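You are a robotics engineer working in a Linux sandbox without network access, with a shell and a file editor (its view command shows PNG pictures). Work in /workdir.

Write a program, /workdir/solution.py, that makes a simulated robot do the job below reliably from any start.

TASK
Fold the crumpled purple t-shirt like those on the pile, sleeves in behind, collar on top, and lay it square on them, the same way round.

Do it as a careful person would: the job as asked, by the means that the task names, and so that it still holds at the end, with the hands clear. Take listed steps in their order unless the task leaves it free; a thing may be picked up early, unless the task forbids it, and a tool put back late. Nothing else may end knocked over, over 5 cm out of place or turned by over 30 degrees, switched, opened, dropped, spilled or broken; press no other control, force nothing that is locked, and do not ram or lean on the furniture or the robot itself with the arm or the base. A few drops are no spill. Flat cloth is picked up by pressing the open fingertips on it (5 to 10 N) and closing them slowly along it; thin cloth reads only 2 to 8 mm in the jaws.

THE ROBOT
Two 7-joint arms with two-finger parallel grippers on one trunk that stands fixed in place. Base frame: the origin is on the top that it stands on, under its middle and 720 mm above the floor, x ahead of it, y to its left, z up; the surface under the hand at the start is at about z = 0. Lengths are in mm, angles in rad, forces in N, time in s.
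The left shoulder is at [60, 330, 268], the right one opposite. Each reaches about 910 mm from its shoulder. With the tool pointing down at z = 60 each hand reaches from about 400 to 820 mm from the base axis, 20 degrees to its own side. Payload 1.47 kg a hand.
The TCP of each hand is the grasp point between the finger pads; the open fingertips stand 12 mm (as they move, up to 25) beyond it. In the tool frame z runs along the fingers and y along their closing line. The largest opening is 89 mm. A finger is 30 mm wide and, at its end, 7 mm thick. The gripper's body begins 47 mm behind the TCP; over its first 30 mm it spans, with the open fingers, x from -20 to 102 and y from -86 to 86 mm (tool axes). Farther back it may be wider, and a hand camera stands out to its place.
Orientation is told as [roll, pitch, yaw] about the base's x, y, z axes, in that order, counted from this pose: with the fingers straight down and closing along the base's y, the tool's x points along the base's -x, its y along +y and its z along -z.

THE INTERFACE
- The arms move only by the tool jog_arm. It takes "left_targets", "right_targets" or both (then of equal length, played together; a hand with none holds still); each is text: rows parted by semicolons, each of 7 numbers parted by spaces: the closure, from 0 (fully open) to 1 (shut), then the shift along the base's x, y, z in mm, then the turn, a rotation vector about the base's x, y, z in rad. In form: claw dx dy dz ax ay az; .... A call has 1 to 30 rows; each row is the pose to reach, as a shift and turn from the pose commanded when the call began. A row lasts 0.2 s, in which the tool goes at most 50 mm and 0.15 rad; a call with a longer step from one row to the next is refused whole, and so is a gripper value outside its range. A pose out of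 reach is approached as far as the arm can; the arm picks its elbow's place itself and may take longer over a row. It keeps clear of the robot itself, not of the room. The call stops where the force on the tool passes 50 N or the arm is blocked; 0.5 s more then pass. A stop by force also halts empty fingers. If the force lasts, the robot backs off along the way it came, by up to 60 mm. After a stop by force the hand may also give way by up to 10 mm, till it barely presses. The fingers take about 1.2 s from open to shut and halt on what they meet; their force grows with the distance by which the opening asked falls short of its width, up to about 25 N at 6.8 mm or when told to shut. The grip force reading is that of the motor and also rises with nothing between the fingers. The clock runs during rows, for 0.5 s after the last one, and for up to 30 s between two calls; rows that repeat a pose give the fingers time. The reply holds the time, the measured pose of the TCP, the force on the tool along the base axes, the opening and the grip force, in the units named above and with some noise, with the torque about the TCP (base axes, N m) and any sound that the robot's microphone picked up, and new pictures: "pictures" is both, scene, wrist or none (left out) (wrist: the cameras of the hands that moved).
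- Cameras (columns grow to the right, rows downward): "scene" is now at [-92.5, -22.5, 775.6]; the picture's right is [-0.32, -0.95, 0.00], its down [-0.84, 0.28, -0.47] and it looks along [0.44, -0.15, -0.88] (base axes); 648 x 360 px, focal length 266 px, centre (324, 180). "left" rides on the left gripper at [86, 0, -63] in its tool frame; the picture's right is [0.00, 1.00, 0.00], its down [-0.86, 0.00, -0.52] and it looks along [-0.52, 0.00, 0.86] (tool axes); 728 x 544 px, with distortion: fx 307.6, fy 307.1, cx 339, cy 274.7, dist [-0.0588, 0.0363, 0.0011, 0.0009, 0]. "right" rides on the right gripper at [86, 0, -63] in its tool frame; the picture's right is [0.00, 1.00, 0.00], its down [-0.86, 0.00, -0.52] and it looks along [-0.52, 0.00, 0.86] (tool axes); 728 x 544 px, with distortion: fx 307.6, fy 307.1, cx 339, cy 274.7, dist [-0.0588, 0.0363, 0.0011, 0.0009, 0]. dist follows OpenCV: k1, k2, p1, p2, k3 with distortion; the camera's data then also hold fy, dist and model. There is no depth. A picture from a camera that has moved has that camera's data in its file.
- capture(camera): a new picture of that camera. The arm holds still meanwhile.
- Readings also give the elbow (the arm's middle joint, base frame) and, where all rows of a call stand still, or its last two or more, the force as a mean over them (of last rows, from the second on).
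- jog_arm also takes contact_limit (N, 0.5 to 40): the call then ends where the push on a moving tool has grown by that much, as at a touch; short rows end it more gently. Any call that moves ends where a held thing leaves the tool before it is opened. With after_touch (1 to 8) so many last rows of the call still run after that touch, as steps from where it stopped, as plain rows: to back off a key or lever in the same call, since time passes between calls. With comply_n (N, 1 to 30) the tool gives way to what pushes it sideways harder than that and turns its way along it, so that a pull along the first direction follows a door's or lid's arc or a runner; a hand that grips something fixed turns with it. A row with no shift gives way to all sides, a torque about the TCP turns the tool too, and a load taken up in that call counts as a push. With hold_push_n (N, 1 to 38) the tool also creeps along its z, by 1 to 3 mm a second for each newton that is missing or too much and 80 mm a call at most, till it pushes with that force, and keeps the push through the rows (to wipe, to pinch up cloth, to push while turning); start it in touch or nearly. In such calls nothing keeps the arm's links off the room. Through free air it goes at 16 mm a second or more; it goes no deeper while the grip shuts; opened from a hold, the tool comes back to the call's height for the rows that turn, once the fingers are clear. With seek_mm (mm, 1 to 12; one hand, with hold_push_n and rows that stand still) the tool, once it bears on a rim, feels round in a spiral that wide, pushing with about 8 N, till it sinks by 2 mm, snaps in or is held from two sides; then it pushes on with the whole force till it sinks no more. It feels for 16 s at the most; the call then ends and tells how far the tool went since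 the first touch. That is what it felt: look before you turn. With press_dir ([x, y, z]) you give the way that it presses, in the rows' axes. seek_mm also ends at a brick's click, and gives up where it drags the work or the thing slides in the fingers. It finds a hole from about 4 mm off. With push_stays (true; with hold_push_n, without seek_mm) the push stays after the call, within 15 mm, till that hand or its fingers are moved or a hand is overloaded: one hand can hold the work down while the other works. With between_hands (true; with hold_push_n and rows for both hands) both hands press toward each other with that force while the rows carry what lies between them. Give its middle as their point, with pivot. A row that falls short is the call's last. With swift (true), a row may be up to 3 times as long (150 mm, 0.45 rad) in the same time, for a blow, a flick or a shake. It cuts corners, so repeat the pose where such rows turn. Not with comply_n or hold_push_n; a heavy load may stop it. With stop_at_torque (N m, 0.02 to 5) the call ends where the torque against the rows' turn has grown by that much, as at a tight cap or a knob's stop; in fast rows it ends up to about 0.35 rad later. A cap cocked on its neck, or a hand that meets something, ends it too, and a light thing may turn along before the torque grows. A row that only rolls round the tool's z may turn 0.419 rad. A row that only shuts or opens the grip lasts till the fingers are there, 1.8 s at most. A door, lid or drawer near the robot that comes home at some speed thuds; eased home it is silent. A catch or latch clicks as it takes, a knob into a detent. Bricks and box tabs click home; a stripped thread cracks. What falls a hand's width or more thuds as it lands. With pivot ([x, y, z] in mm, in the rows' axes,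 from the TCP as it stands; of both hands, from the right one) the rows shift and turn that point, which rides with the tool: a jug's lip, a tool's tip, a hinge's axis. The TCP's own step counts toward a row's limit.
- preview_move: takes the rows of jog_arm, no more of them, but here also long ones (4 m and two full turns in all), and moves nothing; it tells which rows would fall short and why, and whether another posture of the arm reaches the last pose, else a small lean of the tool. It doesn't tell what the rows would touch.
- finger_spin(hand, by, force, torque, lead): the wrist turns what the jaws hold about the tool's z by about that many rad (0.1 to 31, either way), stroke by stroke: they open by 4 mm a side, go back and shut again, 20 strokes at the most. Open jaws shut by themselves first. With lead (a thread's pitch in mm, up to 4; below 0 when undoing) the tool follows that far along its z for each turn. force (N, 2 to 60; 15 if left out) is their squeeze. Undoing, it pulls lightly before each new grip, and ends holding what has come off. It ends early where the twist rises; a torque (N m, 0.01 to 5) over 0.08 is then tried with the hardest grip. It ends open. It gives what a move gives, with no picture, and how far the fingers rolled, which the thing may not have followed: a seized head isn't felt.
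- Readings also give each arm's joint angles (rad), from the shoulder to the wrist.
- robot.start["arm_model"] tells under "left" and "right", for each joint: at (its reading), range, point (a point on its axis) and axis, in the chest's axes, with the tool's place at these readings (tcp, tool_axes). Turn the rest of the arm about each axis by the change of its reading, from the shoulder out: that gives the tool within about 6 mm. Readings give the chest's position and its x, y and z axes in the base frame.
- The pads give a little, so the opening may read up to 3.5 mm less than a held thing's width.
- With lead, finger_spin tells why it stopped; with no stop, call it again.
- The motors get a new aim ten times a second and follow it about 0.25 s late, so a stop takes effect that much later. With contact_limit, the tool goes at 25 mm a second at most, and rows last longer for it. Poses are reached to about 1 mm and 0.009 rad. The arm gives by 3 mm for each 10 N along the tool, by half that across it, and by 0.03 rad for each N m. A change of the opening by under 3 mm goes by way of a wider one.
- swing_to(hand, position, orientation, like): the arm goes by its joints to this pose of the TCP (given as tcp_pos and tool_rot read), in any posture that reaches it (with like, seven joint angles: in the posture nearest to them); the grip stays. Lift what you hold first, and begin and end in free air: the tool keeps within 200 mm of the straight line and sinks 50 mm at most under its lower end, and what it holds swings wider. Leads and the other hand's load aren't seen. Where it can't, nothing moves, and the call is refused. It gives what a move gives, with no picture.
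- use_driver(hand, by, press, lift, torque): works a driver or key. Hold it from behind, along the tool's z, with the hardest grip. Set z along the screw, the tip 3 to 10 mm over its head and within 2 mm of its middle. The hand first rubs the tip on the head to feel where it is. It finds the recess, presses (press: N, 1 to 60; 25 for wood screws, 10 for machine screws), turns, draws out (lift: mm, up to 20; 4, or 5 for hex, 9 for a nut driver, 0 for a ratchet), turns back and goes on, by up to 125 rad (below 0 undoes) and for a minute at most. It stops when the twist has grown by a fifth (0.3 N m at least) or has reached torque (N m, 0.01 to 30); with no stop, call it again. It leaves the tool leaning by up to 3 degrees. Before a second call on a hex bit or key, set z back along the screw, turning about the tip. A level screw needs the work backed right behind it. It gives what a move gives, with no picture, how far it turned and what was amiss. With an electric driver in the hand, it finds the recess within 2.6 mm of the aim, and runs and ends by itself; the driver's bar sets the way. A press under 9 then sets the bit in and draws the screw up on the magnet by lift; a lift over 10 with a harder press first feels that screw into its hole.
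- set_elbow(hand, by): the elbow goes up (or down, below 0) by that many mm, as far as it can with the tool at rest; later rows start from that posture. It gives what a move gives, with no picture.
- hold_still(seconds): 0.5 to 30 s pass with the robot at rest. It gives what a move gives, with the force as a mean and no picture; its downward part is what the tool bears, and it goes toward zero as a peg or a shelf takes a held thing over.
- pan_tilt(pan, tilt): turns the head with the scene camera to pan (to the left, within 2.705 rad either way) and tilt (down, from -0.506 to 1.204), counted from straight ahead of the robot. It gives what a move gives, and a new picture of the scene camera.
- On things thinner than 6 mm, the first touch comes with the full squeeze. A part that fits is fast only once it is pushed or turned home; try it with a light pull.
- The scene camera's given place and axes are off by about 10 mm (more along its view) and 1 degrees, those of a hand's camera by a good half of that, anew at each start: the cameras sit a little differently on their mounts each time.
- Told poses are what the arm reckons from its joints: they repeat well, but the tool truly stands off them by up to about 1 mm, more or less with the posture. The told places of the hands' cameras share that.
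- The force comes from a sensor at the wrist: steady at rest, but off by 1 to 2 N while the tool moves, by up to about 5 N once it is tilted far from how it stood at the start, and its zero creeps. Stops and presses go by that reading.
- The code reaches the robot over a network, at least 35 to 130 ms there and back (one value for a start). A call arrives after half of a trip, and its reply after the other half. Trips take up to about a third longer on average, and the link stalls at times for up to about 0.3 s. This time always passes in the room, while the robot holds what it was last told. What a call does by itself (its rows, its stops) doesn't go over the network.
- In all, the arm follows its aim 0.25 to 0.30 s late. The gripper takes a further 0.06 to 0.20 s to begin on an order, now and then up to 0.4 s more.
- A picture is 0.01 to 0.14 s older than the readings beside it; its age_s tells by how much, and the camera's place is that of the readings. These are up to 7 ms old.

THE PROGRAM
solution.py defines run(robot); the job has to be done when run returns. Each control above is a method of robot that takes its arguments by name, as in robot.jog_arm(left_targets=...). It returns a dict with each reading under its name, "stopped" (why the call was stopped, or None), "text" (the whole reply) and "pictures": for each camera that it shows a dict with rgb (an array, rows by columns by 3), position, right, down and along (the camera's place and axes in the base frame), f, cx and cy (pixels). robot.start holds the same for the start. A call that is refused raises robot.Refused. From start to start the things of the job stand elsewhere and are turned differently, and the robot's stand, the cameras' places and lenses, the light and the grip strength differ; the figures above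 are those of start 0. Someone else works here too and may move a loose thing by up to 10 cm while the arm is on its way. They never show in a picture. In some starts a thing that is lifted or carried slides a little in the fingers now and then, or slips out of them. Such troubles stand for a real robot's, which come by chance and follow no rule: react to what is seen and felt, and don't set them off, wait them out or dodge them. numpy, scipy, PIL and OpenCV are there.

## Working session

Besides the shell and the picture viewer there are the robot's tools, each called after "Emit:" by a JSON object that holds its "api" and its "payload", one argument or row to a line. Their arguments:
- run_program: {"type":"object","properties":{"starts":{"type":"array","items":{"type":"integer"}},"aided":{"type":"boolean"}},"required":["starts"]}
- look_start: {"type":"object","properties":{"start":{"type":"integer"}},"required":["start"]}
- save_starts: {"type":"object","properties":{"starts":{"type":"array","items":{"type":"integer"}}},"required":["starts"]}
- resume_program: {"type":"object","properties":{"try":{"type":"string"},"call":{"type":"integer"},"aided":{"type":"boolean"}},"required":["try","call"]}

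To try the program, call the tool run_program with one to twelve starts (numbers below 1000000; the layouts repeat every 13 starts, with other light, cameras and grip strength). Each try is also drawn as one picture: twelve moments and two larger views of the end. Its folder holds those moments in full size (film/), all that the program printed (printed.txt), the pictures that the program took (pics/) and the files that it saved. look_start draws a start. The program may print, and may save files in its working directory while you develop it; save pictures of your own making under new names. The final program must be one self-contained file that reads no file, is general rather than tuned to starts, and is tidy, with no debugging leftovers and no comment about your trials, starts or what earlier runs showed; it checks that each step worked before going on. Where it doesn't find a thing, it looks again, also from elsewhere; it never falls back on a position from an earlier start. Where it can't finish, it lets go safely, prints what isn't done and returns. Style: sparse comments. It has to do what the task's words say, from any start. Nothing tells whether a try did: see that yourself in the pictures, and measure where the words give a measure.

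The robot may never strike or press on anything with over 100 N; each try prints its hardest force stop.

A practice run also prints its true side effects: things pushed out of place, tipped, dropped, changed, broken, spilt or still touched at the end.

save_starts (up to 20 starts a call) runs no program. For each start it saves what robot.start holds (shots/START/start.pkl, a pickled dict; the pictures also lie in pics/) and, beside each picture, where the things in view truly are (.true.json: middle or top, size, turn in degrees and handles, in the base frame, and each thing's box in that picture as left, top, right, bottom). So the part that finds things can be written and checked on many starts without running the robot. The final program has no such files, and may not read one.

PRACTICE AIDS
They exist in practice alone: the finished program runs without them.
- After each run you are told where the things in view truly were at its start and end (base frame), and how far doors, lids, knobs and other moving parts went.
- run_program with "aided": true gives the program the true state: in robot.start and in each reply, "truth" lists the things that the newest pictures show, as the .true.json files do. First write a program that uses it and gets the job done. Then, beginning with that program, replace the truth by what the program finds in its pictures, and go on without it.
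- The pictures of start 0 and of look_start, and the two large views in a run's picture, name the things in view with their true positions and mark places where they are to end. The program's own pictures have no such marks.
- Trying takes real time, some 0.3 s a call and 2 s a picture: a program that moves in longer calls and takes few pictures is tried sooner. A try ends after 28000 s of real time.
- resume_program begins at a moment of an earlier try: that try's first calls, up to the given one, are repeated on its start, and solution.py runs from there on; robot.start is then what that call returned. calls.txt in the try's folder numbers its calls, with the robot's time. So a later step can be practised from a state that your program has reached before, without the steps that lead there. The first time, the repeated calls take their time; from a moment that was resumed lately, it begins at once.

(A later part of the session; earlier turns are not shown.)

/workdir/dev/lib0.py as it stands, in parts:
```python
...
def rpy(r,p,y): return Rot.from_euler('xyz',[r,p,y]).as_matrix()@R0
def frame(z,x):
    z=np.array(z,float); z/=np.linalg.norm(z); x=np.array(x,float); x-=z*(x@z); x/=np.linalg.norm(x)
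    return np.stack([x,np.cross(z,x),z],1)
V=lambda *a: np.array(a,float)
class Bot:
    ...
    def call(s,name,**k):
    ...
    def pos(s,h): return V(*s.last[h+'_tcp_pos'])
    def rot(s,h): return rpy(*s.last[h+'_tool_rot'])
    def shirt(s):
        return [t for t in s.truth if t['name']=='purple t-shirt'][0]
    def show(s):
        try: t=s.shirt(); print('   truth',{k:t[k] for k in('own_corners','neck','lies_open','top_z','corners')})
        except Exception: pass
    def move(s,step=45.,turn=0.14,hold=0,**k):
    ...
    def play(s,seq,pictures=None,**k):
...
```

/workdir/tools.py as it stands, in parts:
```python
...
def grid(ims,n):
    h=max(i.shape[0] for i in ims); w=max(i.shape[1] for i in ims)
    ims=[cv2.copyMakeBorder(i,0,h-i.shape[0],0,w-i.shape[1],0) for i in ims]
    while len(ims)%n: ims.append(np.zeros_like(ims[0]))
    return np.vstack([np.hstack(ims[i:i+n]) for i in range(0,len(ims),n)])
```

Emit:
{"api": "run_program", "payload": {
  "starts": [0,1,4,6],
  "aided": true
}}

```text
start 0: the program ran to its end; ended at 19 s after 7 calls; force stops 0; side effects: merch tee is still touched; picture: runs/003_start0/film.png
truly, at the start (base frame, mm): purple t-shirt middle [333.0, -56.0, 24.0], its own corners (two of the hem, then the upper outer ends) [[333.0, 13.0, 1.0], [332.0, -13.0, 2.0], [282.0, -81.0, 1.0], [453.0, 0.0, 1.0]], the middle of its top edge [374.0, -110.0, 2.0], 20% lying open; folded purple t-shirt middle [349.0, 256.0, 31.0], turned -179.0 degrees; folded purple t-shirt middle [352.0, 258.0, 10.0], turned 179.0 degrees
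truly, at the end (base frame, mm): purple t-shirt middle [473.0, -50.0, 447.0], its own corners (two of the hem, then the upper outer ends) [[521.0, -140.0, 385.0], [453.0, 37.0, 202.0], [478.0, -42.0, 236.0], [474.0, -51.0, 756.0]], the middle of its top edge [495.0, -97.0, 485.0], 11% lying open; folded purple t-shirt middle [349.0, 256.0, 31.0], turned -179.0 degrees
   truth {'own_corners': [[333.0, 13.0, 1.0], [332.0, -13.0, 2.0], [282.0, -81.0, 1.0], [453.0, 0.0, 1.0]], 'neck': [374.0, -110.0, 2.0], 'lies_open': 0.2, 'top_z': 70.0, 'corners': [[221.0, -68.0, 13.0], [379.0, -168.0, 2.0], [460.0, 7.0, 13.0], [291.0, 60.0, 4.0]]}
#1 jog_arm real 2 t=3.0 L [380.6, 379.0, 450.1] g88.7 F[-0.2, -0.1, -0.1] R [441.5, -5.6, 89.9] g44.0 F[0.2, -0.1, 0.1] 
#2 jog_arm real 3 t=4.3 L [380.3, 378.5, 450.0] g88.7 F[-0.3, -0.3, -0.3] R [442.7, -5.0, 31.5] g44.0 F[0.4, -0.4, 0.7] 
#3 jog_arm real 7 t=5.6 L [380.1, 378.3, 450.0] g88.7 F[-0.1, 0.0, -0.1] R [442.7, -4.4, 27.1] g44.0 F[0.8, -0.2, 2.0] stopped in row 1 (right hand): the force on the tool changed by as much as was asked; the commanded pose now lies on the row's line, as far along as the tool got
#4 jog_arm real 18 t=9.1 L [380.1, 378.3, 450.0] g88.7 F[-0.1, 0.0, 0.0] R [443.8, -4.4, 27.3] g4.0 F[0.5, -0.8, 5.7] 
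#5 jog_arm real 37 t=16.7 L [450.4, 330.9, 449.6] g88.7 F[-1.5, 0.1, 0.3] R [449.1, -51.0, 756.5] g4.0 F[-2.3, 1.0, 6.5] 
#6 jog_arm real 7 t=17.7 L [450.3, 330.8, 449.7] g88.7 F[-1.5, 0.1, 0.4] R [449.1, -51.0, 756.5] g4.0 F[-2.3, 0.9, 6.6] 
   truth {'own_corners': [[520.0, -139.0, 385.0], [450.0, 39.0, 203.0], [480.0, -40.0, 236.0], [474.0, -51.0, 756.0]], 'neck': [495.0, -96.0, 485.0], 'lies_open': 0.11, 'top_z': 766.0, 'corners': [[422.0, -137.0, 305.0], [530.0, -133.0, 384.0], [550.0, -14.0, 323.0], [441.0, 44.0, 205.0]]}
#7 pan_tilt real 7 t=19.2 L [450.3, 330.8, 449.7] g88.7 F[-1.4, 0.3, 0.4] R [449.1, -51.0, 756.5] g4.0 F[-2.4, 1.0, 6.6] 
   truth {'own_corners': [[520.0, -141.0, 385.0], [454.0, 37.0, 202.0], [479.0, -43.0, 236.0], [474.0, -51.0, 756.0]], 'neck': [495.0, -97.0, 485.0], 'lies_open': 0.11, 'top_z': 766.0, 'corners': [[415.0, -136.0, 306.0], [530.0, -135.0, 384.0], [553.0, -16.0, 323.0], [446.0, 42.0, 204.0]]}

start 1: the program ran to its end; ended at 23 s after 7 calls; force stops 0; side effects: merch tee is still touched; picture: runs/003_start1/film.png
truly, at the start (base frame, mm): purple t-shirt middle [394.0, -85.0, 24.0], its own corners (two of the hem, then the upper outer ends) [[364.0, -22.0, 1.0], [374.0, -46.0, 2.0], [359.0, -129.0, 1.0], [477.0, 18.0, 1.0]], the middle of its top edge [454.0, -115.0, 2.0], 20% lying open; folded purple t-shirt middle [449.0, 256.0, 31.0], turned -179.0 degrees; folded purple t-shirt middle [452.0, 259.0, 10.0], turned 179.0 degrees
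truly, at the end (base frame, mm): purple t-shirt middle [479.0, -52.0, 443.0], its own corners (two of the hem, then the upper outer ends) [[529.0, -16.0, 366.0], [386.0, -51.0, 198.0], [543.0, -44.0, 234.0], [477.0, -44.0, 756.0]], the middle of its top edge [479.0, -22.0, 477.0], 13% lying open; folded purple t-shirt middle [449.0, 256.0, 31.0], turned -179.0 degrees; folded purple t-shirt middle [452.0, 259.0, 10.0], turned 179.0 degrees
   truth {'own_corners': [[364.0, -22.0, 1.0], [374.0, -46.0, 2.0], [359.0, -129.0, 1.0], [477.0, 18.0, 1.0]], 'neck': [454.0, -115.0, 2.0], 'lies_open': 0.2, 'top_z': 70.0, 'corners': [[299.0, -144.0, 13.0], [484.0, -165.0, 2.0], [481.0, 27.0, 13.0], [306.0, 1.0, 4.0]]}
#1 jog_arm real 1 t=2.8 L [379.9, 379.9, 450.5] g88.7 F[0.2, 0.0, 0.1] R [470.1, 8.3, 90.1] g44.0 F[-0.4, -0.2, -0.1] 
#2 jog_arm real 6 t=4.6 L [379.9, 379.8, 450.4] g88.7 F[0.0, -0.1, 0.0] R [469.2, 9.2, 32.2] g44.0 F[0.2, -0.5, 0.6] 
#3 jog_arm real 6 t=5.7 L [379.8, 379.8, 450.4] g88.7 F[0.2, -0.2, 0.0] R [470.0, 9.5, 30.2] g44.4 F[0.3, -0.7, 2.7] stopped in row 1 (right hand): the force on the tool changed by as much as was asked; the commanded pose now lies on the row's line, as far along as the tool got
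#4 jog_arm real 41 t=13.7 L [379.8, 379.8, 450.4] g88.7 F[0.1, -0.1, 0.2] R [470.4, 10.2, 29.6] g2.4 F[-1.0, -0.4, 7.5] 
#5 jog_arm real 32 t=20.4 L [450.0, 329.8, 449.8] g88.7 F[0.4, 0.0, -0.3] R [448.6, -50.9, 757.2] g2.4 F[-0.4, 0.6, -1.2] 
#6 jog_arm real 7 t=21.4 L [450.1, 329.8, 449.8] g88.7 F[0.5, -0.2, -0.1] R [448.5, -50.9, 756.3] g2.4 F[-0.4, 0.4, -0.9] 
   truth {'own_corners': [[514.0, -7.0, 365.0], [382.0, -84.0, 199.0], [534.0, -30.0, 234.0], [477.0, -44.0, 756.0]], 'neck': [468.0, -26.0, 477.0], 'lies_open': 0.13, 'top_z': 758.0, 'corners': [[360.0, -72.0, 235.0], [531.0, -142.0, 301.0], [569.0, -51.0, 244.0], [413.0, 33.0, 331.0]]}
#7 pan_tilt real 5 t=22.8 L [450.1, 329.8, 449.8] g88.7 F[0.4, -0.3, -0.2] R [448.5, -50.9, 756.4] g2.4 F[-0.5, 0.4, -0.9] 
   truth {'own_corners': [[529.0, -16.0, 366.0], [388.0, -50.0, 197.0], [543.0, -44.0, 235.0], [477.0, -44.0, 756.0]], 'neck': [479.0, -22.0, 477.0], 'lies_open': 0.13, 'top_z': 758.0, 'corners': [[369.0, -26.0, 242.0], [507.0, -152.0, 301.0], [570.0, -75.0, 245.0], [445.0, 53.0, 332.0]]}

start 4: the program ran to its end; ended at 18 s after 7 calls; force stops 0; side effects: merch tee is still touched; picture: runs/003_start4/film.png
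truly, at the start (base frame, mm): purple t-shirt middle [455.0, -39.0, 24.0], its own corners (two of the hem, then the upper outer ends) [[462.0, 30.0, 1.0], [459.0, 4.0, 2.0], [402.0, -58.0, 1.0], [580.0, 5.0, 1.0]], the middle of its top edge [490.0, -96.0, 2.0], 20% lying open; folded purple t-shirt middle [549.0, 256.0, 31.0], turned -179.0 degrees; folded purple t-shirt middle [552.0, 259.0, 10.0], turned 179.0 degrees
truly, at the end (base frame, mm): purple t-shirt middle [474.0, -57.0, 538.0], its own corners (two of the hem, then the upper outer ends) [[409.0, -53.0, 480.0], [453.0, -39.0, 333.0], [529.0, -95.0, 324.0], [468.0, -51.0, 759.0]], the middle of its top edge [458.0, -7.0, 489.0], 10% lying open; folded purple t-shirt middle [549.0, 256.0, 31.0], turned -179.0 degrees
   truth {'own_corners': [[462.0, 30.0, 1.0], [459.0, 4.0, 2.0], [402.0, -58.0, 1.0], [580.0, 5.0, 1.0]], 'neck': [490.0, -96.0, 2.0], 'lies_open': 0.2, 'top_z': 70.0, 'corners': [[342.0, -39.0, 13.0], [489.0, -155.0, 2.0], [587.0, 11.0, 13.0], [425.0, 81.0, 5.0]]}
#1 jog_arm real 2 t=3.0 L [380.2, 378.2, 450.1] g88.8 F[-0.4, 0.1, 0.0] R [568.2, 1.0, 89.6] g44.4 F[0.3, 0.2, 0.1] 
#2 jog_arm real 2 t=3.9 L [380.2, 378.4, 450.0] g88.8 F[0.0, 0.2, -0.2] R [568.9, 1.3, 31.9] g44.4 F[0.3, -0.1, 0.4] 
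#3 jog_arm real 7 t=5.2 L [380.2, 378.5, 450.0] g88.8 F[-0.1, 0.1, 0.0] R [570.1, 1.3, 26.6] g44.4 F[-0.1, 0.0, 1.8] stopped in row 1 (right hand): the force on the tool changed by as much as was asked; the commanded pose now lies on the row's line, as far along as the tool got
#4 jog_arm real 19 t=8.7 L [380.1, 378.4, 450.1] g88.8 F[-0.2, 0.3, -0.1] R [570.9, 0.6, 27.4] g5.1 F[-0.8, -0.5, 6.8] 
#5 jog_arm real 41 t=16.1 L [449.9, 331.3, 449.9] g88.8 F[-1.9, -4.0, -0.7] R [448.0, -49.9, 756.2] g5.1 F[-1.1, -0.6, -1.5] 
#6 jog_arm real 8 t=17.0 L [449.9, 331.4, 449.9] g88.8 F[-2.1, -3.8, -0.6] R [448.0, -49.9, 756.2] g5.1 F[-1.0, -0.5, -1.6] 
   truth {'own_corners': [[411.0, -54.0, 480.0], [455.0, -37.0, 333.0], [537.0, -87.0, 324.0], [468.0, -51.0, 759.0]], 'neck': [457.0, -6.0, 489.0], 'lies_open': 0.11, 'top_z': 765.0, 'corners': [[405.0, -46.0, 526.0], [437.0, -147.0, 454.0], [545.0, -76.0, 345.0], [500.0, 34.0, 437.0]]}
#7 pan_tilt real 7 t=18.4 L [449.9, 331.3, 449.9] g88.8 F[-1.7, -3.8, -0.5] R [448.0, -49.9, 756.2] g5.1 F[-0.9, -0.7, -1.5] 
   truth {'own_corners': [[409.0, -53.0, 480.0], [453.0, -39.0, 333.0], [530.0, -95.0, 324.0], [468.0, -51.0, 759.0]], 'neck': [458.0, -7.0, 489.0], 'lies_open': 0.1, 'top_z': 765.0, 'corners': [[406.0, -36.0, 513.0], [435.0, -148.0, 454.0], [540.0, -75.0, 351.0], [503.0, 29.0, 436.0]]}

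start 6: the program ran to its end; ended at 18 s after 7 calls; force stops 0; side effects: merch tee is still touched; picture: runs/003_start6/film.png
truly, at the start (base frame, mm): purple t-shirt middle [323.0, -51.0, 24.0], its own corners (two of the hem, then the upper outer ends) [[315.0, 18.0, 1.0], [317.0, -8.0, 2.0], [276.0, -82.0, 1.0], [435.0, 20.0, 1.0]], the middle of its top edge [371.0, -99.0, 2.0], 21% lying open; folded purple t-shirt middle [349.0, 256.0, 31.0], turned -179.0 degrees; folded purple t-shirt middle [352.0, 258.0, 10.0], turned 179.0 degrees
truly, at the end (base frame, mm): purple t-shirt middle [477.0, -54.0, 443.0], its own corners (two of the hem, then the upper outer ends) [[536.0, 16.0, 368.0], [475.0, -24.0, 188.0], [519.0, -56.0, 232.0], [472.0, -50.0, 756.0]], the middle of its top edge [555.0, -34.0, 491.0], 11% lying open; folded purple t-shirt middle [349.0, 256.0, 31.0], turned -179.0 degrees
   truth {'own_corners': [[315.0, 18.0, 1.0], [317.0, -8.0, 2.0], [276.0, -82.0, 1.0], [435.0, 20.0, 1.0]], 'neck': [371.0, -99.0, 2.0], 'lies_open': 0.21, 'top_z': 70.0, 'corners': [[214.0, -77.0, 13.0], [384.0, -156.0, 2.0], [441.0, 28.0, 13.0], [267.0, 59.0, 4.0]]}
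#1 jog_arm real 1 t=2.8 L [380.8, 378.2, 450.0] g88.8 F[0.3, -0.1, 0.1] R [424.9, 12.9, 89.4] g44.9 F[0.1, -0.1, 0.1] 
#2 jog_arm real 3 t=4.0 L [380.7, 378.5, 450.0] g88.8 F[0.3, 0.0, -0.2] R [424.4, 13.8, 32.5] g44.9 F[0.0, -0.1, 0.5] 
#3 jog_arm real 6 t=5.1 L [380.7, 378.4, 450.0] g88.8 F[0.1, 0.0, 0.0] R [425.5, 14.7, 29.7] g44.9 F[0.1, 0.0, 1.8] stopped in row 1 (right hand): the force on the tool changed by as much as was asked; the commanded pose now lies on the row's line, as far along as the tool got
#4 jog_arm real 19 t=8.5 L [380.7, 378.4, 450.1] g88.8 F[0.1, -0.1, -0.2] R [426.4, 14.2, 29.0] g4.0 F[0.0, -1.7, 6.8] 
#5 jog_arm real 39 t=16.0 L [449.3, 331.6, 449.5] g88.8 F[2.5, 1.3, 0.8] R [448.9, -50.2, 756.6] g4.0 F[0.2, -0.3, -0.8] 
#6 jog_arm real 7 t=17.0 L [449.4, 331.6, 449.5] g88.8 F[2.4, 1.3, 0.9] R [448.9, -50.2, 756.7] g4.0 F[0.3, -0.1, -1.2] 
   truth {'own_corners': [[542.0, 15.0, 369.0], [457.0, -20.0, 187.0], [514.0, -46.0, 232.0], [472.0, -50.0, 756.0]], 'neck': [554.0, -44.0, 491.0], 'lies_open': 0.11, 'top_z': 763.0, 'corners': [[413.0, -113.0, 288.0], [501.0, -123.0, 258.0], [549.0, 6.0, 368.0], [420.0, 37.0, 302.0]]}
#7 pan_tilt real 6 t=18.4 L [449.4, 331.6, 449.5] g88.8 F[2.4, 1.3, 0.9] R [448.9, -50.2, 756.7] g4.0 F[0.1, -0.2, -0.8] 
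   truth {'own_corners': [[535.0, 16.0, 368.0], [474.0, -24.0, 188.0], [519.0, -56.0, 232.0], [472.0, -50.0, 756.0]], 'neck': [555.0, -34.0, 491.0], 'lies_open': 0.11, 'top_z': 763.0, 'corners': [[391.0, -10.0, 282.0], [482.0, -137.0, 265.0], [578.0, -22.0, 437.0], [438.0, 31.0, 322.0]]}
```

```bash
cd /workdir; ls -l --time-style=full-iso runs/*/printed.txt runs/*/solution.py
```

```text
-rw-r--r-- 1 agent agent 11394 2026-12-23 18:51:33.528686617 +0000 runs/002_start0/printed.txt
-rw-r--r-- 1 agent agent  1341 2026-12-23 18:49:37.960713654 +0000 runs/002_start0/solution.py
-rw-r--r-- 1 agent agent  1857 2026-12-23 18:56:13.516698427 +0000 runs/003_start0/printed.txt
-rw-r--r-- 1 agent agent  4007 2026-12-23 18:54:52.850908951 +0000 runs/003_start0/solution.py
-rw-r--r-- 1 agent agent  1858 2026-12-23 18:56:29.656699107 +0000 runs/003_start1/printed.txt
-rw-r--r-- 1 agent agent  4007 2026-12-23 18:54:50.150594410 +0000 runs/003_start1/solution.py
-rw-r--r-- 1 agent agent  1854 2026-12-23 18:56:16.468698551 +0000 runs/003_start4/printed.txt
-rw-r--r-- 1 agent agent  4007 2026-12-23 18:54:50.420722383 +0000 runs/003_start4/solution.py
-rw-r--r-- 1 agent agent  1847 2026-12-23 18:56:14.256698458 +0000 runs/003_start6/printed.txt
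-rw-r--r-- 1 agent agent  4007 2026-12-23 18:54:50.647948046 +0000 runs/003_start6/solution.py
```

```bash
cd /workdir; python3 -c "
from tools import *
ims=[]
for s in (0,1,4):
  d=f'runs/003_start{s}/pics/'
  ims+=[cv2.imread(d+n+'.png') for n in ['003_right','006_left','007_scene']]
cv2.imwrite('v/a.png',grid(ims,3))
"
```

```text
[ WARN:0@0.019] global loadsave.cpp:275 findDecoder imread_('runs/003_start0/pics/006_left.png'): can't open/read file: check file path/integrity
[ WARN:0@0.019] global loadsave.cpp:275 findDecoder imread_('runs/003_start0/pics/007_scene.png'): can't open/read file: check file path/integrity
[ WARN:0@0.029] global loadsave.cpp:275 findDecoder imread_('runs/003_start1/pics/006_left.png'): can't open/read file: check file path/integrity
[ WARN:0@0.029] global loadsave.cpp:275 findDecoder imread_('runs/003_start1/pics/007_scene.png'): can't open/read file: check file path/integrity
[ WARN:0@0.039] global loadsave.cpp:275 findDecoder imread_('runs/003_start4/pics/006_left.png'): can't open/read file: check file path/integrity
[ WARN:0@0.039] global loadsave.cpp:275 findDecoder imread_('runs/003_start4/pics/007_scene.png'): can't open/read file: check file path/integrity
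Traceback (most recent call last):
  File "<string>", line 7, in <module>
    cv2.imwrite('v/a.png',grid(ims,3))
                          ~~~~^^^^^^^
  File "/workdir/tools.py", line 21, in grid
    h=max(i.shape[0] for i in ims); w=max(i.shape[1] for i in ims)
  File "/workdir/tools.py", line 21, in <genexpr>
    h=max(i.shape[0] for i in ims); w=max(i.shape[1] for i in ims)
          ^^^^^^^
AttributeError: 'NoneType' object has no attribute 'shape'
```

View /workdir/v/a.png

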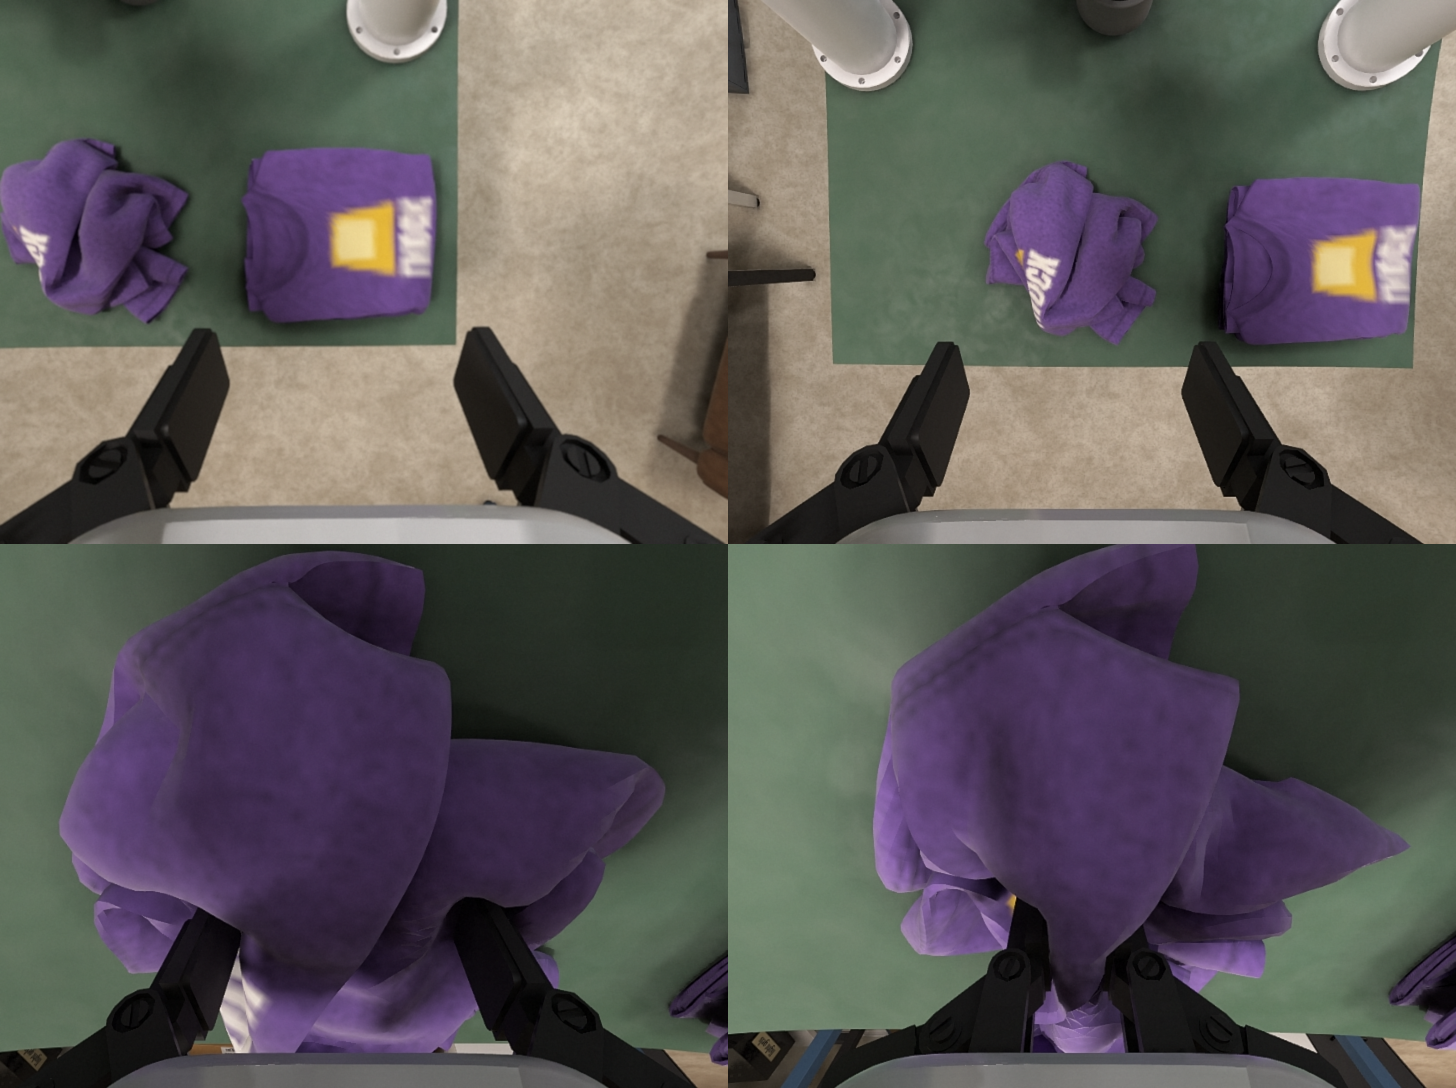

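```bash
cd /workdir; ls runs/003_start0/pics; cat runs/003_start0/calls.txt; cat > mont.py <<'E'
import sys,glob,os
from tools import *
# mont.py out cols scale glob...
out,n,sc=sys.argv[1],int(sys.argv[2]),float(sys.argv[3])
ims=[]
for g in sys.argv[4:]:
    for f in sorted(glob.glob(g)):
        im=cv2.imread(f)
        if im is None: continue
        im=cv2.resize(im,None,fx=sc,fy=sc,interpolation=cv2.INTER_AREA)
        p=f.split('/'); lab=(p[1].replace('start','s') if len(p)>2 else '')+' '+p[-1][:-4]
        cv2.putText(im,lab,(3,14),0,0.45,(0,0,0),3); cv2.putText(im,lab,(3,14),0,0.45,(0,255,255),1)
        ims.append(im)
cv2.imwrite(out,grid(ims,n)); print(len(ims))
E
ls runs/003_start0/pics/*png | wc -l
```

```text
000_left.json
000_left.png
000_right.json
000_right.png
000_scene.json
000_scene.png
003_right.json
003_right.png
005_right.json
005_right.png
008_left.json
008_left.png
008_right.json
008_right.png
008_scene.json
008_scene.png
009_scene.json
009_scene.png
1 3.0 s jog_arm
2 4.3 s jog_arm
3 5.6 s jog_arm
4 9.1 s jog_arm
5 16.7 s jog_arm
6 17.7 s jog_arm
7 19.2 s pan_tilt
9
```

```bash
cd /workdir; python3 mont.py v/a.png 3 0.85 runs/003_start0/pics/00{3_right,8_left,9_scene}.png runs/003_start1/pics/00{3_right,8_left,9_scene}.png runs/003_start4/pics/00{3_right,8_left,9_scene}.png
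```

```text
8
```

View /workdir/v/a.png

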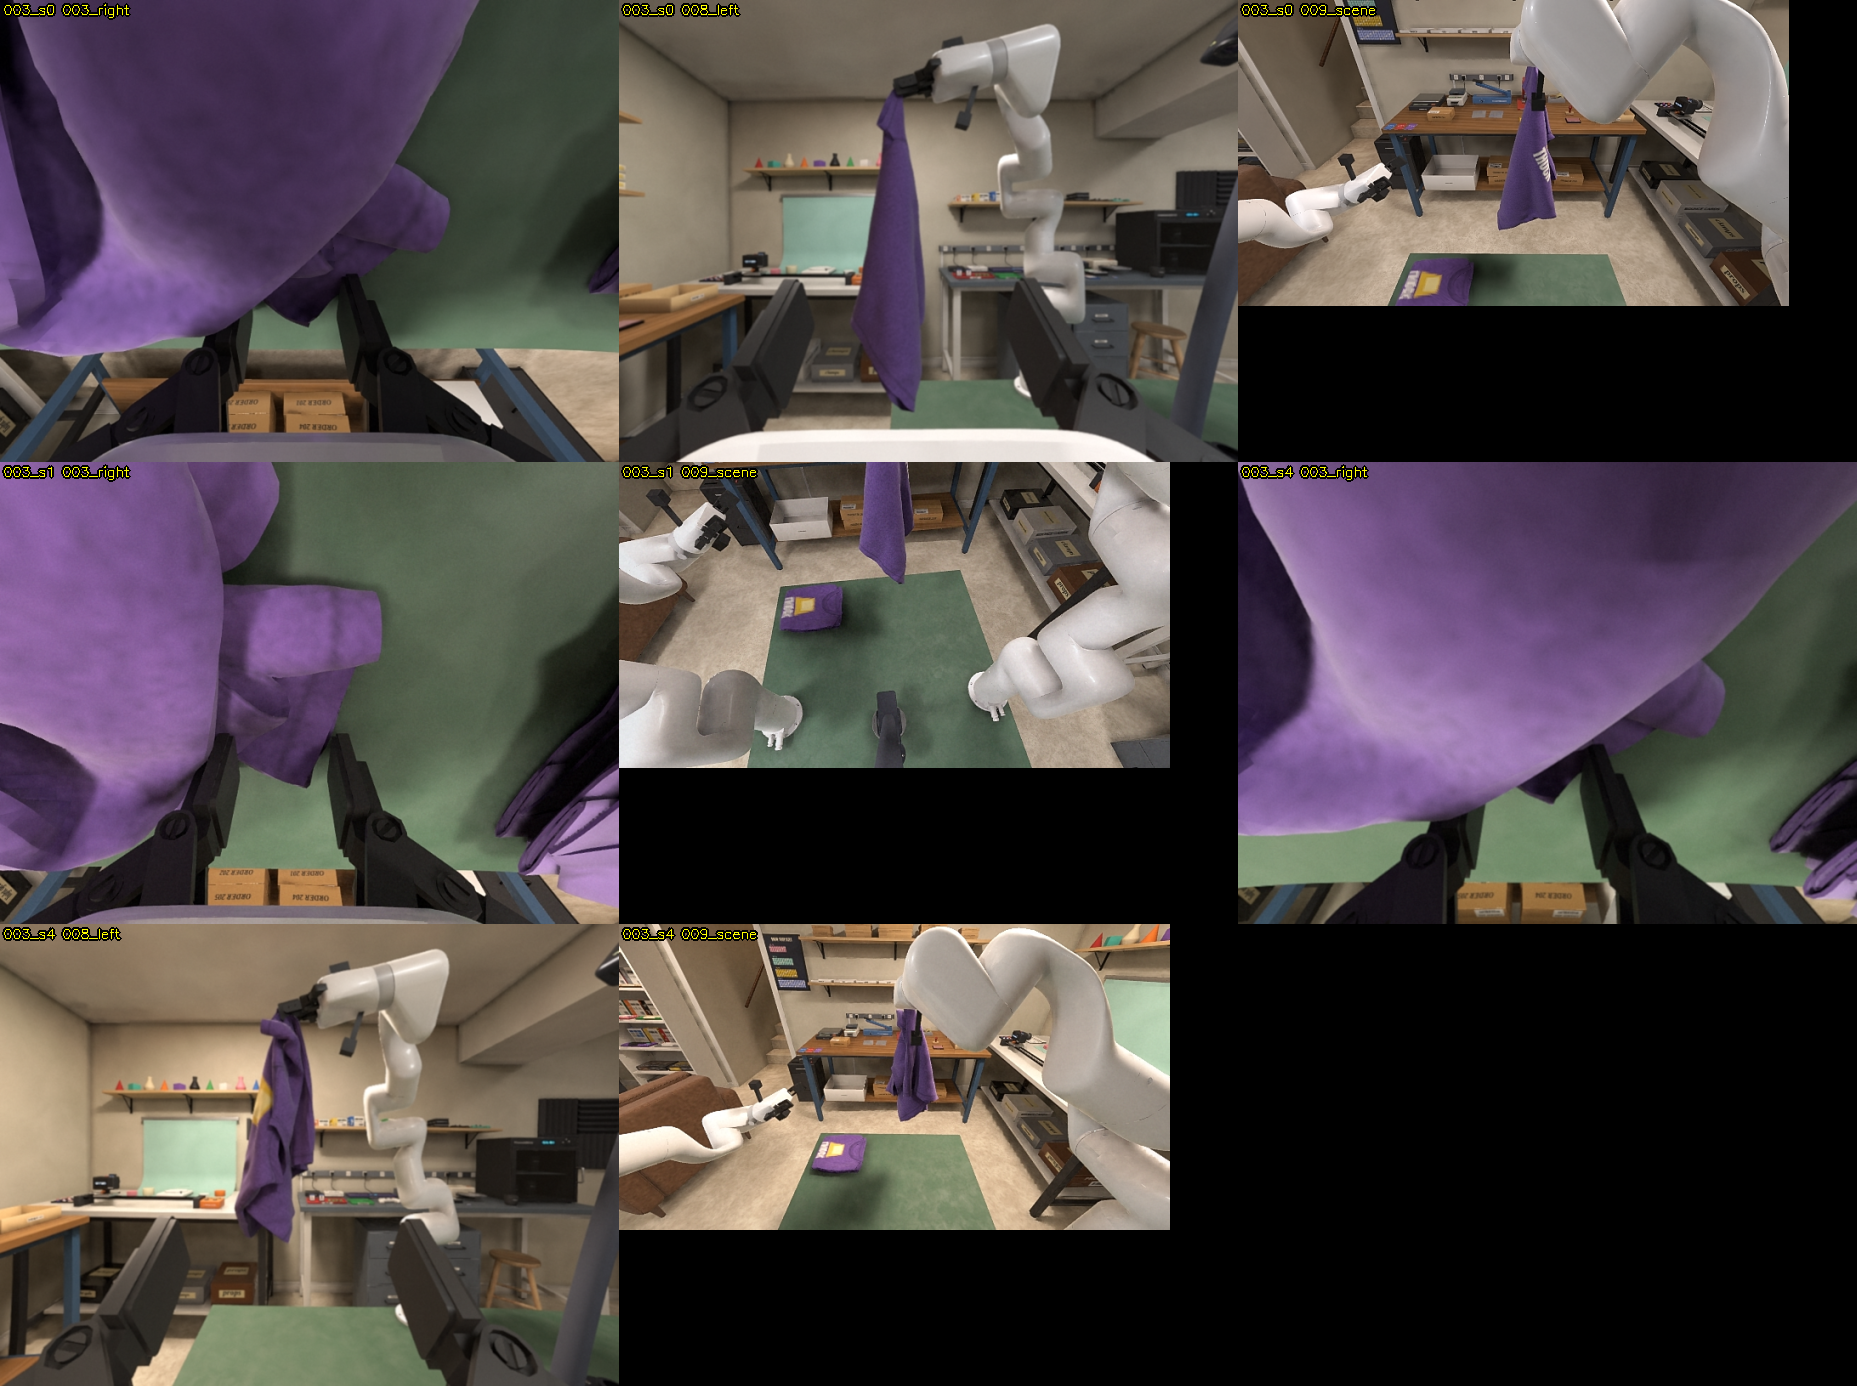

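```bash
cd /workdir; cat > dev/e2.py <<'E'
def pinch(b,pts,open_=0.5):
    b.move(**{h:(V(p[0],p[1],80),R,open_) for h,(p,R) in pts.items()})
    b.move(**{h:(V(p[0],p[1],27),) for h,(p,R) in pts.items()})
    b.play({h:[(b.pos(h),b.rot(h),c) for c in(0.65,0.8,1,1)] for h in pts},hold_push_n=6)
def reach(b,robot,h):
    s=1 if h=='left' else -1
    o='right' if h=='left' else 'left'
    b.move(**{o:(V(350,-s*600,450),rpy(0,0,0))})
    b.move(**{h:(V(400,s*100,250),rpy(0,0,-s*0.9))})
    p0=b.pos(h); r0=b.rot(h)
    for name,yaw in (('cam outer side',-s*1.57),('cam far',-s*3.0),('cam near',0)):
        print(name)
        for x in range(400,0,-50):
            line=''
            for y in range(-200,451,50):
                p=V(x,s*y,25)
                r=robot.preview_move(**{h+'_targets':';'.join(' '.join(f'{v:.3f}' for v in [0.5,*(q-p0),0,0,a]) for q,a in ((p0,yaw+s*0.9),(V(x,s*y,150),yaw+s*0.9),(p,yaw+s*0.9)))})
                t=r['text']
                line+=' .' if 'short' not in t else ' X'
                if 'short' in t and y in(0,200): print('     ',x,y,t[:200])
            print(x,line,flush=True)
def run(robot):
    k=int(os.getcwd().split('start')[-1])
    b=Bot(robot); b.show()
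    if k==4: return reach(b,robot,'left')
    if k==17: return reach(b,robot,'right')
    t=b.shirt(); c=V(*t['own_corners'][3]); m=V(*t['centre'])
    d=(m-c)*[1,1,0]; d/=np.linalg.norm(d)
    p=c+d*5
    b.move(left=(V(400,300,400),rpy(0,0,0)))
    pinch(b,{'right':(p,rpy(0,0,0))},0.6)
    hang=V(400,0,760)
    side=frame((0,-1,-0.15),(0,0,1))
    b.move(right=[(V(p[0],p[1],300),),(hang,frame((0.8,0.5,-0.3),(0,0,-1)))],left=(V(400,220,260),side,0),step=35,hold=8,pictures='both'); b.show()
    i={12:1,25:0,38:1,51:0}[k]
    ps=[]
    for j in range(4):
        b.call('hold_still',seconds=0.5); b.show(); ps.append(V(*b.shirt()['own_corners'][i]))
    q=np.mean(ps,0)
    b.move(left=[(q+V(0,90,15),),(q+V(0,0,15 if i==1 else 0),)],step=30,pictures='both'); b.show()
    b.move(left=(None,None,1)); b.call('capture',camera='left'); b.show()
    D=545 if i==1 else 385
    RL=frame((0,-0.6,-0.8),(1,0,0)); RR=frame((0,0.6,-0.8),(-1,0,0))
    b.move(left=[(V(400,150,380),None),(V(350,D/2,480),RL)],right=[(V(400,-120,620),None),(V(350,-D/2,480),RR)],step=35,hold=3)
    b.call('pan_tilt',pan=0,tilt=0.7); b.show()
    Hh=360 if i==1 else 430
    x0=130
    b.move(left=[(V(x0+120,D/2,Hh),),(V(x0+Hh*0.55,D/2,Hh*0.5),),(V(x0+Hh+30,D/2,35),)],right=[(V(x0+120,-D/2,Hh),),(V(x0+Hh*0.55,-D/2,Hh*0.5),),(V(x0+Hh+30,-D/2,35),)],step=35); b.show()
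    b.move(left=(None,None,0.5),right=(None,None,0.5))
    b.move(left=(V(450,300,350),rpy(0,0,0)),right=(V(450,-300,350),rpy(0,0,0)),pictures='both')
    b.call('pan_tilt',pan=0,tilt=1.05); b.show()
E
cat dev/lib0.py dev/e2.py > solution.py
```

```text
(no output)
```

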